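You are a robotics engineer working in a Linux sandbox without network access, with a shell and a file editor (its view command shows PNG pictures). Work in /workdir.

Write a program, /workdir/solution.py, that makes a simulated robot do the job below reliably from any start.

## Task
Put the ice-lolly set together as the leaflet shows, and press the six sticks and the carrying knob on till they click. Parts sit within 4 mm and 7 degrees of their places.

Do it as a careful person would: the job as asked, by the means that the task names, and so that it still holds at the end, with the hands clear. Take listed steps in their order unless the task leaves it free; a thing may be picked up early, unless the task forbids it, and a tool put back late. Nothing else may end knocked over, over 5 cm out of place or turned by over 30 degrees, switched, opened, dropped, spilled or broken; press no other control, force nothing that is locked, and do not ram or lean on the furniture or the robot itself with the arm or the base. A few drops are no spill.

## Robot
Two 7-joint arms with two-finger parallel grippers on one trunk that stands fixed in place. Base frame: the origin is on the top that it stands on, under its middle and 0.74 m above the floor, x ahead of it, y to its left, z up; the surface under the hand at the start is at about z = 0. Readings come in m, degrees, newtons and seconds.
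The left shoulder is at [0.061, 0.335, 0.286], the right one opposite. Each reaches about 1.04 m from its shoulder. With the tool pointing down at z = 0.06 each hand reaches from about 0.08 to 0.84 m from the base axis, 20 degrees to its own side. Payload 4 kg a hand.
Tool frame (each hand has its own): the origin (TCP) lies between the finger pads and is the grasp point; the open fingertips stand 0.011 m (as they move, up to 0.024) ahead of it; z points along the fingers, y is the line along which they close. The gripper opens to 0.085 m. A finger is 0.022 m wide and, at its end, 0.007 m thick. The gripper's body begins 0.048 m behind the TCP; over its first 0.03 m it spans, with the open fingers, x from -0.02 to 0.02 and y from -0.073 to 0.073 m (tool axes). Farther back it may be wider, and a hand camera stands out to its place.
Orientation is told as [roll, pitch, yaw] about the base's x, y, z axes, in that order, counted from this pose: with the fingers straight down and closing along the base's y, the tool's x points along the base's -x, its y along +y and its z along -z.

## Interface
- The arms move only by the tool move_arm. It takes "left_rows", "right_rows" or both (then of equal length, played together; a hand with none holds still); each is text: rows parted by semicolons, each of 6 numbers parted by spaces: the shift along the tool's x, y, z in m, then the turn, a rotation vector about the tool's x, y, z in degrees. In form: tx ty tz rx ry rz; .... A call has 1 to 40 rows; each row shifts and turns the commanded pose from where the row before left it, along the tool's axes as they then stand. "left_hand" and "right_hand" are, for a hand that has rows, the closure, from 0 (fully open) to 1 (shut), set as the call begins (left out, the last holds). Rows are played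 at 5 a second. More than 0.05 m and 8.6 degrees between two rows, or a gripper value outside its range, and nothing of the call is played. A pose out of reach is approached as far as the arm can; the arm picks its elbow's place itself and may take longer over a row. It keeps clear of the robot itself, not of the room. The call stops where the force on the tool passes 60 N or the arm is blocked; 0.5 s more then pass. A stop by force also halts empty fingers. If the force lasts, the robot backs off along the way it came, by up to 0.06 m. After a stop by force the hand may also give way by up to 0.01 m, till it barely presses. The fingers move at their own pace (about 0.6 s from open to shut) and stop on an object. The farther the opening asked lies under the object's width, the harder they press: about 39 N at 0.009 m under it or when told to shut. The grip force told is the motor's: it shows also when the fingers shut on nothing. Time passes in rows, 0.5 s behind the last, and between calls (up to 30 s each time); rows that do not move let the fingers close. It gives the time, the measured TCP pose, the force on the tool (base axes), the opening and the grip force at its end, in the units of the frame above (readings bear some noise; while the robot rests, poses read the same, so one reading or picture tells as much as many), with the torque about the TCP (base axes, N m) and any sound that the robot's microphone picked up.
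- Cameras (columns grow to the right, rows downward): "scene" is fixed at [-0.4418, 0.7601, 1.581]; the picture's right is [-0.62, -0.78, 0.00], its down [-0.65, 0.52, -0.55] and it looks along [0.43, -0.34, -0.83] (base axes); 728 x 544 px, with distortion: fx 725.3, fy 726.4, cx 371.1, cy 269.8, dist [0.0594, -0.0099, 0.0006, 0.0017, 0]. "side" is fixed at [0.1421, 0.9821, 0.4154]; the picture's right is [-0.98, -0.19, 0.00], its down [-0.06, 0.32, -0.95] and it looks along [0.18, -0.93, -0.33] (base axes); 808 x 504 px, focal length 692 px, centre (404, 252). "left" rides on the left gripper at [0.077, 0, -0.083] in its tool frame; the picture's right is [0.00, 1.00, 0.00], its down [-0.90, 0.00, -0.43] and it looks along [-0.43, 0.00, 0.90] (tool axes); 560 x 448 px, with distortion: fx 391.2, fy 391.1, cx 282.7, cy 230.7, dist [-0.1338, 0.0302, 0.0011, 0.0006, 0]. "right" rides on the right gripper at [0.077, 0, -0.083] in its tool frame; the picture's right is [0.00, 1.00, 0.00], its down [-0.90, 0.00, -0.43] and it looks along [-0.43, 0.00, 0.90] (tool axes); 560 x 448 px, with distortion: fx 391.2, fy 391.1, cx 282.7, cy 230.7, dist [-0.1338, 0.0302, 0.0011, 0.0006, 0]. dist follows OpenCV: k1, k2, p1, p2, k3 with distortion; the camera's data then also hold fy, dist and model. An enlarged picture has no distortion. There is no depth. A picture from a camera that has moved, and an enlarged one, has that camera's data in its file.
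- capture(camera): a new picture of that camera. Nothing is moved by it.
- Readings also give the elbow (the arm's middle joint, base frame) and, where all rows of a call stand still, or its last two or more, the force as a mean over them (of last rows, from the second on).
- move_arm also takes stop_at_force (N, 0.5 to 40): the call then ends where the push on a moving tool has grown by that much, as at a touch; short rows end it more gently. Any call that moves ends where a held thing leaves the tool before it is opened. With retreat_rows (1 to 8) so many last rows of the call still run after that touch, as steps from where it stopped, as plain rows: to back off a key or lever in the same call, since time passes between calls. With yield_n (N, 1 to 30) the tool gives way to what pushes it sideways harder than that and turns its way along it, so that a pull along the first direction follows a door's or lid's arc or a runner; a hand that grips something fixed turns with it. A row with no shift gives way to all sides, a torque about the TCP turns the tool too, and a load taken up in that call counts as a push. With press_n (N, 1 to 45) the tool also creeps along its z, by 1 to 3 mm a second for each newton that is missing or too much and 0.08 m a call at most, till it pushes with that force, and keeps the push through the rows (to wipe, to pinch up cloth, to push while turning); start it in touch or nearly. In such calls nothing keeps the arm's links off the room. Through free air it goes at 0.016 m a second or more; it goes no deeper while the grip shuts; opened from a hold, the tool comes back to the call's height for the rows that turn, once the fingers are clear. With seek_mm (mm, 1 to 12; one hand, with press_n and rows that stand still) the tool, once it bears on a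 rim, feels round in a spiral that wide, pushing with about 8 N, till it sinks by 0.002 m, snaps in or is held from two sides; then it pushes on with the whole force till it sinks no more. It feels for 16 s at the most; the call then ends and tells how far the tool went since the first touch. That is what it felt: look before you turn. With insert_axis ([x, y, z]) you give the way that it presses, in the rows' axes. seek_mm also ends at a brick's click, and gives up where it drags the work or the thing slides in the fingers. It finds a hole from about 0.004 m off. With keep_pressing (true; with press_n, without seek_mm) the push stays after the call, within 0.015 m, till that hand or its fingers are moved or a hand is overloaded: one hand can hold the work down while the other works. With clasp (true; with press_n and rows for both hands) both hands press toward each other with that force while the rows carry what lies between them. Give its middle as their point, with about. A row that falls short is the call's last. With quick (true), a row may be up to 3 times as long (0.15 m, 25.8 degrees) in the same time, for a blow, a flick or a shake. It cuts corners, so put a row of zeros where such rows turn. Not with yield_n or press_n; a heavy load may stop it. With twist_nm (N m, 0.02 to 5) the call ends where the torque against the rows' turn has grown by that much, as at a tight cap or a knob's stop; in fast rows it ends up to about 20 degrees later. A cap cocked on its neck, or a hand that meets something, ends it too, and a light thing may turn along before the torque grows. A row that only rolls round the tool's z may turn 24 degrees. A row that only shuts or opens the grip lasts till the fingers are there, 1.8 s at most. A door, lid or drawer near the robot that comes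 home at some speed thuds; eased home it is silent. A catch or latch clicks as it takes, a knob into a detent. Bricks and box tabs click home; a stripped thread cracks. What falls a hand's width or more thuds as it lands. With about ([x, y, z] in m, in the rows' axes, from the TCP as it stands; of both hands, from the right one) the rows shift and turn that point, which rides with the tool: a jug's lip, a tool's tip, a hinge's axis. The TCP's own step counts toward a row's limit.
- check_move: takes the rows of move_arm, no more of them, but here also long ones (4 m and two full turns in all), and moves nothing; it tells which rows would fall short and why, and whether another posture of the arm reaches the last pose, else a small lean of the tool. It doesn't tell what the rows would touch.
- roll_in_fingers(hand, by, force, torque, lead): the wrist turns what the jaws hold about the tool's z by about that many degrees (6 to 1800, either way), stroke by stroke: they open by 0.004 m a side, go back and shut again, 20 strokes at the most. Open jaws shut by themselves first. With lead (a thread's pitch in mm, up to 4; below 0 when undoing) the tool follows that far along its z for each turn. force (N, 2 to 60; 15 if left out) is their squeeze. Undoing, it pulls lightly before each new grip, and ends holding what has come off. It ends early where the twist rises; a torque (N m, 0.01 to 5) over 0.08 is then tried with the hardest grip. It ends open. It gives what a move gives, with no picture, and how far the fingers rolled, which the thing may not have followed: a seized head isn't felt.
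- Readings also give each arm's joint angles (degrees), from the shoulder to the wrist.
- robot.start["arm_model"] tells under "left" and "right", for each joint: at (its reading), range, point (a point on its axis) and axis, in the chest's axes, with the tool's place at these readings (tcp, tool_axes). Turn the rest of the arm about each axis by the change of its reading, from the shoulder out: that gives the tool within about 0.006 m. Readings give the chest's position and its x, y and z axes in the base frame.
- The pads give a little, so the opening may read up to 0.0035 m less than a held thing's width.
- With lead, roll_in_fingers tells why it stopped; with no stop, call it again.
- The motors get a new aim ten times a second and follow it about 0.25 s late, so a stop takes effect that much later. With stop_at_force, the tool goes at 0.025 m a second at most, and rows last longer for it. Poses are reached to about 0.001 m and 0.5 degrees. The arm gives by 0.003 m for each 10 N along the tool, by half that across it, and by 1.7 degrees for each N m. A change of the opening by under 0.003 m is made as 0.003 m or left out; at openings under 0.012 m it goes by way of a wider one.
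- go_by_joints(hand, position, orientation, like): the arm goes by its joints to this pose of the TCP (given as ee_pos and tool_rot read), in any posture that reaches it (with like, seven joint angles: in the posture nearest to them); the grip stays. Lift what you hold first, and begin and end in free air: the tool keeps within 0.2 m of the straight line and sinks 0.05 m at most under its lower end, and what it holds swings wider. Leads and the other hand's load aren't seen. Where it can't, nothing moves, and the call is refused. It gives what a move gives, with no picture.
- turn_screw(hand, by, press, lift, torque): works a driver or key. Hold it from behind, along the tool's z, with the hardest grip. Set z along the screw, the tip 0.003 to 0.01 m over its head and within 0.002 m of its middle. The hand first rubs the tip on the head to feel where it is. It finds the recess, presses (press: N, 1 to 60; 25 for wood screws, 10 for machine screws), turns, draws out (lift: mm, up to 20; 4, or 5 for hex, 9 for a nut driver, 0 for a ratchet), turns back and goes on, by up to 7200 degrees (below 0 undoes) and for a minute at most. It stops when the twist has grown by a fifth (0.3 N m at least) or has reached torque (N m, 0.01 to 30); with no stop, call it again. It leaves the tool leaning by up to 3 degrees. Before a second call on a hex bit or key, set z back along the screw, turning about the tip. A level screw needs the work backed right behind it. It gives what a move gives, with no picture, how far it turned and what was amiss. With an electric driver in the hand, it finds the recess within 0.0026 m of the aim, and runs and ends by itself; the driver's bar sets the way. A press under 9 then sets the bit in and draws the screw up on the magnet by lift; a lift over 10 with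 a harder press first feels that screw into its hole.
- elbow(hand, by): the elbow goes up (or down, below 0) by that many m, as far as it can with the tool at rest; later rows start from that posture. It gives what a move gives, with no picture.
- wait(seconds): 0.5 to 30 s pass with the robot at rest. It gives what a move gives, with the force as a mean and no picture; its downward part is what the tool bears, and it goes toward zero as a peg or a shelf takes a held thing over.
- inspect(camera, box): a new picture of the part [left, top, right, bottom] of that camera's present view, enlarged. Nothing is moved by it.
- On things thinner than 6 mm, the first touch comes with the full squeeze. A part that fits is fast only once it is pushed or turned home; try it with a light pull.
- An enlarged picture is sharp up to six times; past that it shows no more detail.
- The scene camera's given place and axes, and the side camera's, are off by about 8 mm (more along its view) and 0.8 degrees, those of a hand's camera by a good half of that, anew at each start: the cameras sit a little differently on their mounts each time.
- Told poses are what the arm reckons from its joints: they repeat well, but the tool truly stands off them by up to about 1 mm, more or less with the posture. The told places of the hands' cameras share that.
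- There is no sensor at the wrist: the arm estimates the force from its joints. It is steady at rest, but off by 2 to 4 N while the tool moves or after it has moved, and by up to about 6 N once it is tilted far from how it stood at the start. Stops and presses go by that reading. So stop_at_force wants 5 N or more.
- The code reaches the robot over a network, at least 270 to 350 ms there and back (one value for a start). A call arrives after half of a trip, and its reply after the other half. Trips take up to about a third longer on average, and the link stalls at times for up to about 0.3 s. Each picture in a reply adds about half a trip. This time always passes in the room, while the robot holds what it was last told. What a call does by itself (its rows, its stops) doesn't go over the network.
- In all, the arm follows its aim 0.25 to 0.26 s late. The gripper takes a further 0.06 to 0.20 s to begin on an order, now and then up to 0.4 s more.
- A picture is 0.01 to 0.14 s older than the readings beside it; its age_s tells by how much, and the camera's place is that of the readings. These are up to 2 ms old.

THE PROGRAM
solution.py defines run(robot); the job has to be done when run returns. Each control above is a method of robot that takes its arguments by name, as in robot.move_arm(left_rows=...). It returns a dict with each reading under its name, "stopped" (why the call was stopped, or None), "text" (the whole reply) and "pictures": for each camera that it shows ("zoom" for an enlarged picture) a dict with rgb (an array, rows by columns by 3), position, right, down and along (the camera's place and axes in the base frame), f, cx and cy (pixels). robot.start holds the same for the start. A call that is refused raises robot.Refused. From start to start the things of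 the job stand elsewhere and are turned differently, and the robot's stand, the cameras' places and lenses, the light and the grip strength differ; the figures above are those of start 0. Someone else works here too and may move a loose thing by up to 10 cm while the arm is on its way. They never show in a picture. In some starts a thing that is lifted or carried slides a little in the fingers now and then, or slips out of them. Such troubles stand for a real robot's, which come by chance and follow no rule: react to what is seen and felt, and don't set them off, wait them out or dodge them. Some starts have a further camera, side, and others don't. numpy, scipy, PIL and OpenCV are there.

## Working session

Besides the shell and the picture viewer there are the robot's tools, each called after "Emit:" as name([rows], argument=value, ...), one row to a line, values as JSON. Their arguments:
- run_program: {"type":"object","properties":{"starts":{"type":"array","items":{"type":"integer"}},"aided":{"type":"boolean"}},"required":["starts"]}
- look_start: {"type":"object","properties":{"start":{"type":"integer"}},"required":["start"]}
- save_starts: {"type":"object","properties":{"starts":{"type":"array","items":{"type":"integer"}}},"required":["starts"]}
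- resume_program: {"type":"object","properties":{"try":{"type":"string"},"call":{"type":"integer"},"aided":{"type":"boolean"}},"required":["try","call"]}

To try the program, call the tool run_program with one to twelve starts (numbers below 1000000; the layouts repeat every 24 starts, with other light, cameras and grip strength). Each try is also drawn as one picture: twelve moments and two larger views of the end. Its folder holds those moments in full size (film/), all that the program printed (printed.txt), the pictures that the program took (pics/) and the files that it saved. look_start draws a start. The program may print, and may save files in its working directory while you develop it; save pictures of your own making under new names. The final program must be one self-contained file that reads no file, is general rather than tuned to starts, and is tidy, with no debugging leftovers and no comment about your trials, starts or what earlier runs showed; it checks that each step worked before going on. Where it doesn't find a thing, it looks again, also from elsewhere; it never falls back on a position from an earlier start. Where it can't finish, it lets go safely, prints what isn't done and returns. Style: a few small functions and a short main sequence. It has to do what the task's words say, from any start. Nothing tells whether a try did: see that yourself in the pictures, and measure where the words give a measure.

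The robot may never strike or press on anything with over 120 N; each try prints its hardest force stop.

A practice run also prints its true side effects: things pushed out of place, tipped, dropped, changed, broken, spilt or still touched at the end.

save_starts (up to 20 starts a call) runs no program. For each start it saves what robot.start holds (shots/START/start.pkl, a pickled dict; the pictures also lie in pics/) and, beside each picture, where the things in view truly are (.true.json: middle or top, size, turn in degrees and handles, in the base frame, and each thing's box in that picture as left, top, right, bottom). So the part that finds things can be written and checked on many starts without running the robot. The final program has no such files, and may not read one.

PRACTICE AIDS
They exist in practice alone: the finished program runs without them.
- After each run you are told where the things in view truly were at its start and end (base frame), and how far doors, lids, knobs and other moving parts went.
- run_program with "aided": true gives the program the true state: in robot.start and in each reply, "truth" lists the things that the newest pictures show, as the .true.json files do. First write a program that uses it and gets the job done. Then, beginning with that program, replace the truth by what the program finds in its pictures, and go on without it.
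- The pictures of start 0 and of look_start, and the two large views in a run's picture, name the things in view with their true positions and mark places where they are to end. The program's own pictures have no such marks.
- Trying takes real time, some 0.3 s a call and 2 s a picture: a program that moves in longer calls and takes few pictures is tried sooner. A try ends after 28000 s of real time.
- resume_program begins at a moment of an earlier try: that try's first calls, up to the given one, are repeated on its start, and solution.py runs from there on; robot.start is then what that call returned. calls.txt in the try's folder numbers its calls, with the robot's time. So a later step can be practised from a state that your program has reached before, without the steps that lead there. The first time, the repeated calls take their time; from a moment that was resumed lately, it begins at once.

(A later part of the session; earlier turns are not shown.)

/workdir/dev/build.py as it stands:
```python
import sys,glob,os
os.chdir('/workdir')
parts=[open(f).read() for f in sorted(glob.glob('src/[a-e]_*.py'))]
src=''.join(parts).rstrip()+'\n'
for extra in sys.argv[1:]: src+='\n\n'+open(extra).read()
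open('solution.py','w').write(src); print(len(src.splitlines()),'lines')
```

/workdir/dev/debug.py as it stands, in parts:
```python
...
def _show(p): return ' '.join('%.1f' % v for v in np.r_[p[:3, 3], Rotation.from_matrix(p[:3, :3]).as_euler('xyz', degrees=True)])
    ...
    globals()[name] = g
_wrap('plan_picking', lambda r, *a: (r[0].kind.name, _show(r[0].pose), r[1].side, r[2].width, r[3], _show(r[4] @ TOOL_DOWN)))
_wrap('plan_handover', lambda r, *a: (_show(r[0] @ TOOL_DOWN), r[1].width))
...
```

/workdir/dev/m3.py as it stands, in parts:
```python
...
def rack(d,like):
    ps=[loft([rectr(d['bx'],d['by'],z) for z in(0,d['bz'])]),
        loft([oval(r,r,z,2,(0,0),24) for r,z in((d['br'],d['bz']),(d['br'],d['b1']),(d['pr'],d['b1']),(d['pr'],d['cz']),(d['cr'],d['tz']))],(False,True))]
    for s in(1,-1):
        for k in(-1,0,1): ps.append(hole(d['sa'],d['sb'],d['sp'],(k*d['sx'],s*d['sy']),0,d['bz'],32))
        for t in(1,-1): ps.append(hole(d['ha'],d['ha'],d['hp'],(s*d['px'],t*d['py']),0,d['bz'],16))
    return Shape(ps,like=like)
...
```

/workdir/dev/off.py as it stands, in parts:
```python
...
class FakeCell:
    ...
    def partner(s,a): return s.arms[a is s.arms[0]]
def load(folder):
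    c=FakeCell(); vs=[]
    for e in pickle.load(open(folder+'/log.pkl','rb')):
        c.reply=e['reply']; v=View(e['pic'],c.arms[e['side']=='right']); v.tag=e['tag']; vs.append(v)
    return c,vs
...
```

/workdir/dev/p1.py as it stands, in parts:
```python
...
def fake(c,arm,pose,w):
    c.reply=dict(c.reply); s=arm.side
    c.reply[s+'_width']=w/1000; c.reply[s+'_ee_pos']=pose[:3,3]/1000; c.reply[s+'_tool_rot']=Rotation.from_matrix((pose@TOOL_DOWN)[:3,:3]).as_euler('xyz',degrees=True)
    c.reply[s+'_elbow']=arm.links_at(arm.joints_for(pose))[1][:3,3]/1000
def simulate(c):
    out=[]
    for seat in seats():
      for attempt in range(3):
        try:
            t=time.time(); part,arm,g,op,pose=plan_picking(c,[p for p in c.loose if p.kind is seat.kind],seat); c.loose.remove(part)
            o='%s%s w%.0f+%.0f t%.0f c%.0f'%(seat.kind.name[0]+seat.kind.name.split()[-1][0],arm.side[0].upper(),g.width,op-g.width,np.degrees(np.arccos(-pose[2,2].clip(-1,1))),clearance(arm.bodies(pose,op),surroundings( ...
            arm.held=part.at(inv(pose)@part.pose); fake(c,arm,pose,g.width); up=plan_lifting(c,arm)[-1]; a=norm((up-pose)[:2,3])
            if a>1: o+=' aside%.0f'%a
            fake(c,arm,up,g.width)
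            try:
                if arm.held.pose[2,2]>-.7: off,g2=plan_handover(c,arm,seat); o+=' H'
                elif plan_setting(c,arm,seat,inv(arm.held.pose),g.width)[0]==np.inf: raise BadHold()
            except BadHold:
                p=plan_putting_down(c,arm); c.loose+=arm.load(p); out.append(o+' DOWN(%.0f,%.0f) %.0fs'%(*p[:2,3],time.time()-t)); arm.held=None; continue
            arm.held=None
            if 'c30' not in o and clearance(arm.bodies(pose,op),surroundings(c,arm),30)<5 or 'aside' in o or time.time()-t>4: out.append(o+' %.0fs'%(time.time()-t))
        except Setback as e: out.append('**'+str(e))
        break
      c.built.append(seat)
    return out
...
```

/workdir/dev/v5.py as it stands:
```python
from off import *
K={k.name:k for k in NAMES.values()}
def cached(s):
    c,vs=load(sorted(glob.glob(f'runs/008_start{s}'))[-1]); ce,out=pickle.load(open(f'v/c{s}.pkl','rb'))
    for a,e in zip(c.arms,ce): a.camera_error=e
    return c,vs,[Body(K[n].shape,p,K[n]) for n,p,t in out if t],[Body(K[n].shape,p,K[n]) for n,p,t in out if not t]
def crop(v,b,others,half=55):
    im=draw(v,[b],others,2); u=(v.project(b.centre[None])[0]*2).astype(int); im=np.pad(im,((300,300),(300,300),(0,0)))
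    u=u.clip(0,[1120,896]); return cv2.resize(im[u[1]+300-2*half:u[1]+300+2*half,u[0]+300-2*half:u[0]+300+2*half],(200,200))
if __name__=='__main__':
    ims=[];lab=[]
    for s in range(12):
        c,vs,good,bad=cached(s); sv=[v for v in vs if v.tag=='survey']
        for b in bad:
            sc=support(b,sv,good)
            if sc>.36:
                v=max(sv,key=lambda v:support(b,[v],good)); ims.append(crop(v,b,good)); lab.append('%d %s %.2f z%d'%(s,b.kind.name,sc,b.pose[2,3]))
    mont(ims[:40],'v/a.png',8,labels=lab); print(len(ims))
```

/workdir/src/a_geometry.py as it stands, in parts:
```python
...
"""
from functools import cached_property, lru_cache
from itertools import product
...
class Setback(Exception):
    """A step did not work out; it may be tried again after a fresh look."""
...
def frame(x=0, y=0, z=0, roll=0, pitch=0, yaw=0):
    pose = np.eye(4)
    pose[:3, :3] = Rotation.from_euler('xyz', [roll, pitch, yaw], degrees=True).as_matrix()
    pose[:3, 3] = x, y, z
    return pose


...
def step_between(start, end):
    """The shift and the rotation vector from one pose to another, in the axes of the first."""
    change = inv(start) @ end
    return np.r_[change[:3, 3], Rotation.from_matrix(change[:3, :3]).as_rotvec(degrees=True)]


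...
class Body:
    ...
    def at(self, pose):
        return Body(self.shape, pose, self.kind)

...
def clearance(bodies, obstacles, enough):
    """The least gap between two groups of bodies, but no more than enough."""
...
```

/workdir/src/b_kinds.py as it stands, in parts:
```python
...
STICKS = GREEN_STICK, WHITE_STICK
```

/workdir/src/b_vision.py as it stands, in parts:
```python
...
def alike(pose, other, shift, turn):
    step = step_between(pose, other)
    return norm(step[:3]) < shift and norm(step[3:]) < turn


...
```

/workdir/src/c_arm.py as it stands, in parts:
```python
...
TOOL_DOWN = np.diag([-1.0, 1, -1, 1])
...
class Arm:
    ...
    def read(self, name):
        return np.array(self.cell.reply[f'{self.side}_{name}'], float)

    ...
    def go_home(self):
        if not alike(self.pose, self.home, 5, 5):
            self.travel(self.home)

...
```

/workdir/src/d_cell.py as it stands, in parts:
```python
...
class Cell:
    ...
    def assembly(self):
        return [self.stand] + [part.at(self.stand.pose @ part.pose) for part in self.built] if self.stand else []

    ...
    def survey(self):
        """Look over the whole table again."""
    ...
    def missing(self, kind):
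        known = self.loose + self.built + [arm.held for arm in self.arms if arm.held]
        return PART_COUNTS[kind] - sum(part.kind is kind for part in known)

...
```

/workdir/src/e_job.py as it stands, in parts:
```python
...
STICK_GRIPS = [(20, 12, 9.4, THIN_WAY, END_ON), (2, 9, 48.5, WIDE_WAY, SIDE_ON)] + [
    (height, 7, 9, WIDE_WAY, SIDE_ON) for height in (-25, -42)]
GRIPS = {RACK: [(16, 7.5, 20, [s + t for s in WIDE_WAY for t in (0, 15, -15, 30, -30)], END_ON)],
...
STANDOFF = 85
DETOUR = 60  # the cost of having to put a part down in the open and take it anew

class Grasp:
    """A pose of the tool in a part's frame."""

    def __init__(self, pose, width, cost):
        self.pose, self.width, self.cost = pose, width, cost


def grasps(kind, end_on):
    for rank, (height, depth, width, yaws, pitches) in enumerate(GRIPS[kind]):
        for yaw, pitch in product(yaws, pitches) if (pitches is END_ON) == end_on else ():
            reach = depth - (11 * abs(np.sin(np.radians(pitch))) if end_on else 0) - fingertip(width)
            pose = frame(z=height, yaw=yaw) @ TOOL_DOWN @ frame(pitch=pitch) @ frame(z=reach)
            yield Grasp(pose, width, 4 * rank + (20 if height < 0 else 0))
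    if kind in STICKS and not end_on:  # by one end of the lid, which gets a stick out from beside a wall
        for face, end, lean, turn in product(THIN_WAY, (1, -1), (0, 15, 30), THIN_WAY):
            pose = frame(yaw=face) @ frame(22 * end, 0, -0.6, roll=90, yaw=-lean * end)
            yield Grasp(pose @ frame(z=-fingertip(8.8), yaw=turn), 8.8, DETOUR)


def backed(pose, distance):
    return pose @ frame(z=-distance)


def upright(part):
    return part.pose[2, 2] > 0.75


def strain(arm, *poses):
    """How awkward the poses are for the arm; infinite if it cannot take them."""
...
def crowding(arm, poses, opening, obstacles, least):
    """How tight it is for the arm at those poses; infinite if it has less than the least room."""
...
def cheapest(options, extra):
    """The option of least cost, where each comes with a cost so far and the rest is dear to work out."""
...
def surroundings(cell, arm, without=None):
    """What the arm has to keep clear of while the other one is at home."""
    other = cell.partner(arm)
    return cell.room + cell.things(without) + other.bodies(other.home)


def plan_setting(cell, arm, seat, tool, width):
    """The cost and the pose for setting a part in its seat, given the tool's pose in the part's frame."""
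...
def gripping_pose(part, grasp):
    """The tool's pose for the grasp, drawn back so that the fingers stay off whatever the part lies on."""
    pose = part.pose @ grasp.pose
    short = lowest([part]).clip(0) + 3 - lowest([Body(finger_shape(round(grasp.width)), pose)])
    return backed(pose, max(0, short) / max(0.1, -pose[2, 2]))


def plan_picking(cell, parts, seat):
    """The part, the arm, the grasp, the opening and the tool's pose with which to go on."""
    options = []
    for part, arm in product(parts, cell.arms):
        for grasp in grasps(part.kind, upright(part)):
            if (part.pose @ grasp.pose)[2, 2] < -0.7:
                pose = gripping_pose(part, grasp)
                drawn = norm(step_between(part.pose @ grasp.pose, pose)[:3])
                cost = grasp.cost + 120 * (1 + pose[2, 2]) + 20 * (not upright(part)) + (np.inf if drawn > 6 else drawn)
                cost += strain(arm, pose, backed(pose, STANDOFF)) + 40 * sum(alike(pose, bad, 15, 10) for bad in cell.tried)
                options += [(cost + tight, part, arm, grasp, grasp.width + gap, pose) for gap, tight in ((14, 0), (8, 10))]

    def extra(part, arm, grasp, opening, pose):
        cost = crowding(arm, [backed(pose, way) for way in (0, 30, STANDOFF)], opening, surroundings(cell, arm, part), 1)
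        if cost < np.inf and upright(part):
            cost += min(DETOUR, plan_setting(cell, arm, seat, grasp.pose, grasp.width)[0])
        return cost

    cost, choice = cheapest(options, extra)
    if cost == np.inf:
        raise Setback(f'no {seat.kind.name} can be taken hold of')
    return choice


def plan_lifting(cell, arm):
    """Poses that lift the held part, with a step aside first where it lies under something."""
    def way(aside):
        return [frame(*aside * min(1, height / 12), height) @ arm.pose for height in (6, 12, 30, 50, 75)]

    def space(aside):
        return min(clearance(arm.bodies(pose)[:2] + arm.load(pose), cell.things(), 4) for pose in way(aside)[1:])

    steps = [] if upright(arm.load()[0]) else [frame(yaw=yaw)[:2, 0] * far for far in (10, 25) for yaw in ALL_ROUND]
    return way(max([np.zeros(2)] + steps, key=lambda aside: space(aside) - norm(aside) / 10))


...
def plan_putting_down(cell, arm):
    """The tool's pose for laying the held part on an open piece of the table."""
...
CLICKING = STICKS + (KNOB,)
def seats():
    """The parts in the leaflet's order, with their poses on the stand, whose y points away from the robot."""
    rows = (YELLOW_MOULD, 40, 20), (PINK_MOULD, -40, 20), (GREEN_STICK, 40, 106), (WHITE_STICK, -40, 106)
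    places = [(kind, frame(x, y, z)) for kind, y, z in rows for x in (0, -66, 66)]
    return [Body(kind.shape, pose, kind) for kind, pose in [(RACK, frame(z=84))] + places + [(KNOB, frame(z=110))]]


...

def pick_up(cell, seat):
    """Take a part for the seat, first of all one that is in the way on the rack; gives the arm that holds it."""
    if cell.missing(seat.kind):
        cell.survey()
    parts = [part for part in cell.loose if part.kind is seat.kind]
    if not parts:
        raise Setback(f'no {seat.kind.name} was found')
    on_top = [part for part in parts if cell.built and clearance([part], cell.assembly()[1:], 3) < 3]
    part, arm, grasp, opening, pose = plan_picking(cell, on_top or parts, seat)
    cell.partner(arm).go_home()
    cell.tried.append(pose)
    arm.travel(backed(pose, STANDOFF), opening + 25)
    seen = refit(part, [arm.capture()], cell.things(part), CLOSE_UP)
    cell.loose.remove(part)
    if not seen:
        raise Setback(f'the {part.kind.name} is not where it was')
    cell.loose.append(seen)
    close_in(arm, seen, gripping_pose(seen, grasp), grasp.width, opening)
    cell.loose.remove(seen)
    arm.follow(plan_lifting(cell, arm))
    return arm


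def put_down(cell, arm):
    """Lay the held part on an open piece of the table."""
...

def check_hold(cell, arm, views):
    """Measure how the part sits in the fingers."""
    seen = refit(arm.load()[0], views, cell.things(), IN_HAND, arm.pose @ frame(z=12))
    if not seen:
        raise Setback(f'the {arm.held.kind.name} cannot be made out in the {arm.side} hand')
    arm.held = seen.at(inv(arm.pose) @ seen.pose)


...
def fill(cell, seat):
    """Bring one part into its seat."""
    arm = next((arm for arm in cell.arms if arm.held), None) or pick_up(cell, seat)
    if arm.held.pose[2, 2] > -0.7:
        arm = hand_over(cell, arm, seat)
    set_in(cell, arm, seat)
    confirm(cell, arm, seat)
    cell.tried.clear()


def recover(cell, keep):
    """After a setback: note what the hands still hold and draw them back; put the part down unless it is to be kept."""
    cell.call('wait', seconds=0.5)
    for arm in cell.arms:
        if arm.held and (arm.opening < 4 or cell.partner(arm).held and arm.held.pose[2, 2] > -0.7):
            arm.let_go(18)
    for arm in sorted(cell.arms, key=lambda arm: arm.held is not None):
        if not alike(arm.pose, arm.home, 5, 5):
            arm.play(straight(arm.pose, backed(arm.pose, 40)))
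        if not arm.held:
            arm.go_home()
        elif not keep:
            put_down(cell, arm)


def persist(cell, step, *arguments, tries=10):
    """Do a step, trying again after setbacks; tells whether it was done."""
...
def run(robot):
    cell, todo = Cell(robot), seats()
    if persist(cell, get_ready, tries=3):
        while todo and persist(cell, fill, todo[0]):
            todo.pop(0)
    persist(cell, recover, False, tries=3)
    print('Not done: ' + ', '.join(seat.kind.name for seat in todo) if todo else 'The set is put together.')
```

```bash
cd /workdir; export OMP_NUM_THREADS=1 OPENBLAS_NUM_THREADS=1
cat > dev/sub.py <<'E'
def sub(f,a,b,n=1):
    import glob
    f=f if '/' in f else glob.glob('/workdir/src/%s*'%f)[0]
    s=open(f).read(); assert a in s,(f,a); open(f,'w').write(s.replace(a,b,n))
def between(f,a,b,new):
    import glob
    f=f if '/' in f else glob.glob('/workdir/src/%s*'%f)[0]
    s=open(f).read(); i=s.index(a); j=s.index(b,i+1) if b else len(s); open(f,'w').write(s[:i]+new+s[j:])
E
python3 - <<'E'
import sys; sys.path.insert(0,'dev')
from sub import *
sub('a_','from functools','from copy import copy\nfrom functools')
sub('e_','for height in (-25, -42)]','for height in (-22, -33, -44)]')
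sub('e_','DETOUR = 60','DETOUR = 40')
sub('e_','''    """A pose of the tool in a part's frame."""

    def __init__(self, pose, width, cost):
        self.pose, self.width, self.cost = pose, width, cost
''','''    """A pose of the tool in a part's frame; some grasps are good only for moving the part."""

    def __init__(self, pose, width, depth, cost, moving_only=False):
        self.pose, self.width, self.depth, self.cost, self.moving_only = pose, width, depth, cost, moving_only
''')
sub('e_','yield Grasp(pose, width, 4 * rank + (20 if height < 0 else 0))','yield Grasp(pose, width, depth, 3 * rank + (12 if height < 0 else 0))')
sub('e_','8.8, DETOUR)','8.8, 6, 5, moving_only=True)')
sub('e_','.clip(0) + 3 - lowest','.clip(0) + 2 - lowest')
between('e_','def plan_picking','def plan_lifting','''def plan_picking(cell, parts, seat=None):
    """The cost of the best way to take one of the parts, for a seat or just to move it, and that way."""
    options = []
    for part, arm in product(parts, cell.arms):
        for grasp in grasps(part.kind, upright(part)):
            if (part.pose @ grasp.pose)[2, 2] < -0.7:
                pose = gripping_pose(part, grasp)
                drawn = norm(step_between(part.pose @ grasp.pose, pose)[:3])
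                cost = grasp.cost + 120 * (1 + pose[2, 2]) + (2 * drawn if drawn < grasp.depth - 2 else np.inf)
                cost += strain(arm, pose, backed(pose, STANDOFF)) + 40 * sum(alike(pose, bad, 15, 10) for bad in cell.tried)
                cost += DETOUR if seat and grasp.moving_only else 0
                options += [(cost + tight, part, arm, grasp, grasp.width + gap, pose) for gap, tight in ((14, 0), (8, 10))]

    def extra(part, arm, grasp, opening, pose):
        cost = crowding(arm, [backed(pose, way) for way in (0, 30, STANDOFF)], opening, surroundings(cell, arm, part), 1)
        if cost < np.inf and seat and upright(part):
            cost += min(DETOUR, plan_setting(cell, arm, seat, grasp.pose, grasp.width)[0])
        return cost

    return cheapest(options, extra)


''')
between('e_','def pick_up','    cell.partner(arm).go_home()','''def candidates(cell, kind):
    """The loose parts of the kind, or only those that are in the way on the rack."""
    if cell.missing(kind):
        cell.survey()
    parts = [part for part in cell.loose if part.kind is kind]
    if not parts:
        raise Setback(f'no {kind.name} was found')
    return [part for part in parts if cell.built and clearance([part], cell.assembly()[1:], 3) < 3] or parts


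def pick_up(cell, parts, seat=None):
    """Take one of the parts; gives the arm that holds it."""
    cost, choice = plan_picking(cell, parts, seat)
    if cost == np.inf:
        raise Setback(f'no {parts[0].kind.name} can be taken hold of')
    part, arm, grasp, opening, pose = choice
''')
sub('e_','or pick_up(cell, seat)','or pick_up(cell, candidates(cell, seat.kind), seat)')
sub('e_','def check_hold','''def make_room(cell):
    """Move lying parts into the open that would be hard to get at once the set stands."""
    later = copy(cell)
    later.loose = []
    for part in [part for part in cell.loose if not upright(part)]:
        later.built = [seat for seat in seats() if part.kind in STICKS or seat.kind not in CLICKING]
        if plan_picking(later, [part], seats()[0])[0] > plan_picking(cell, [part])[0] + DETOUR:
            put_down(cell, pick_up(cell, [part]))


def check_hold''')
sub('e_','''        while todo and''','''        persist(cell, make_room, tries=3)
        while todo and''')
sub('dev/debug.py',"lambda r, *a: (r[0].kind.name, _show(r[0].pose), r[1].side, r[2].width, r[3], _show(r[4] @ TOOL_DOWN)))","lambda r, *a: r[1] and ('%.0f' % r[0], r[1][0].kind.name, _show(r[1][0].pose), r[1][1].side, r[1][2].width, r[1][3], _show(r[1][4] @ TOOL_DOWN)))")
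sub('dev/p1.py',"t=time.time(); part,arm,g,op,pose=plan_picking(c,[p for p in c.loose if p.kind is seat.kind],seat); c.loose.remove(part)","""t=time.time(); cost,ch=plan_picking(c,[p for p in c.loose if p.kind is seat.kind],seat)
            if cost==np.inf: raise Setback('no '+seat.kind.name)
            part,arm,g,op,pose=ch; c.loose.remove(part)""")
sub('dev/p1.py',"    out=[]\n","""    out=[]; later=copy(c); later.loose=[]
    for part in [p for p in c.loose if not upright(p)]:
        later.built=[seat for seat in seats() if part.kind in STICKS or seat.kind not in CLICKING]
        a=plan_picking(later,[part],seats()[0])[0]; b,ch=plan_picking(c,[part])
        if a>b+DETOUR:
            part,arm,g,op,pose=ch; c.loose.remove(part); arm.held=part.at(inv(pose)@part.pose); fake(c,arm,frame(z=70)@pose,g.width)
            p=plan_putting_down(c,arm); c.loose+=arm.load(p); arm.held=None; out.append('EARLY %s %.0f>%.0f w%.1f'%(part.kind.name,a,b,g.width))
""")
E
timeout 560 python3 dev/p1.py 2>&1 | cut -c1-400;  python3 dev/build.py dev/debug.py
```

```text
0 9s 
1 8s gsL w48+14 t1 c3 H 1s
2 7s 
3 8s wsR w9+14 t13 c12 aside10 DOWN(548,-362) 1s
4 9s gsL w9+14 t19 c20 DOWN(582,382) 1s
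5 8s EARLY green stick 68>11 w48.5
6 9s EARLY white stick inf>17 w8.8; ymR w40+8 t11 c2 aside10 H 1s; gsR w9+14 t13 c15 aside10 H 0s; wsR w9+14 t12 c17 aside10 H 0s
7 6s 
8 6s 
9 9s gsL w48+14 t2 c4 aside10 H 1s
10 9s wsR w9+14 t13 c29 DOWN(548,-402) 1s
11 10s gsR w9+14 t11 c30 DOWN(261,-408) 1s
1319 lines
```

```bash
cd /workdir; python3 - <<'E'
import sys; sys.path.insert(0,'dev')
from sub import *
sub('e_','''    cost, choice = plan_picking(cell, parts, seat)
''','''    for arm in cell.arms:
        if arm.held:
            put_down(cell, arm)
    cost, choice = plan_picking(cell, parts, seat)
''')
sub('e_','''    arm = next((arm for arm in cell.arms if arm.held), None) or pick_up(cell, candidates(cell, seat.kind), seat)
''','''    holders = [arm for arm in cell.arms if arm.held and arm.held.kind is seat.kind]
    arm = holders[0] if holders else pick_up(cell, candidates(cell, seat.kind), seat)
''')
E
python3 dev/build.py dev/debug.py
```

```text
1323 lines
```

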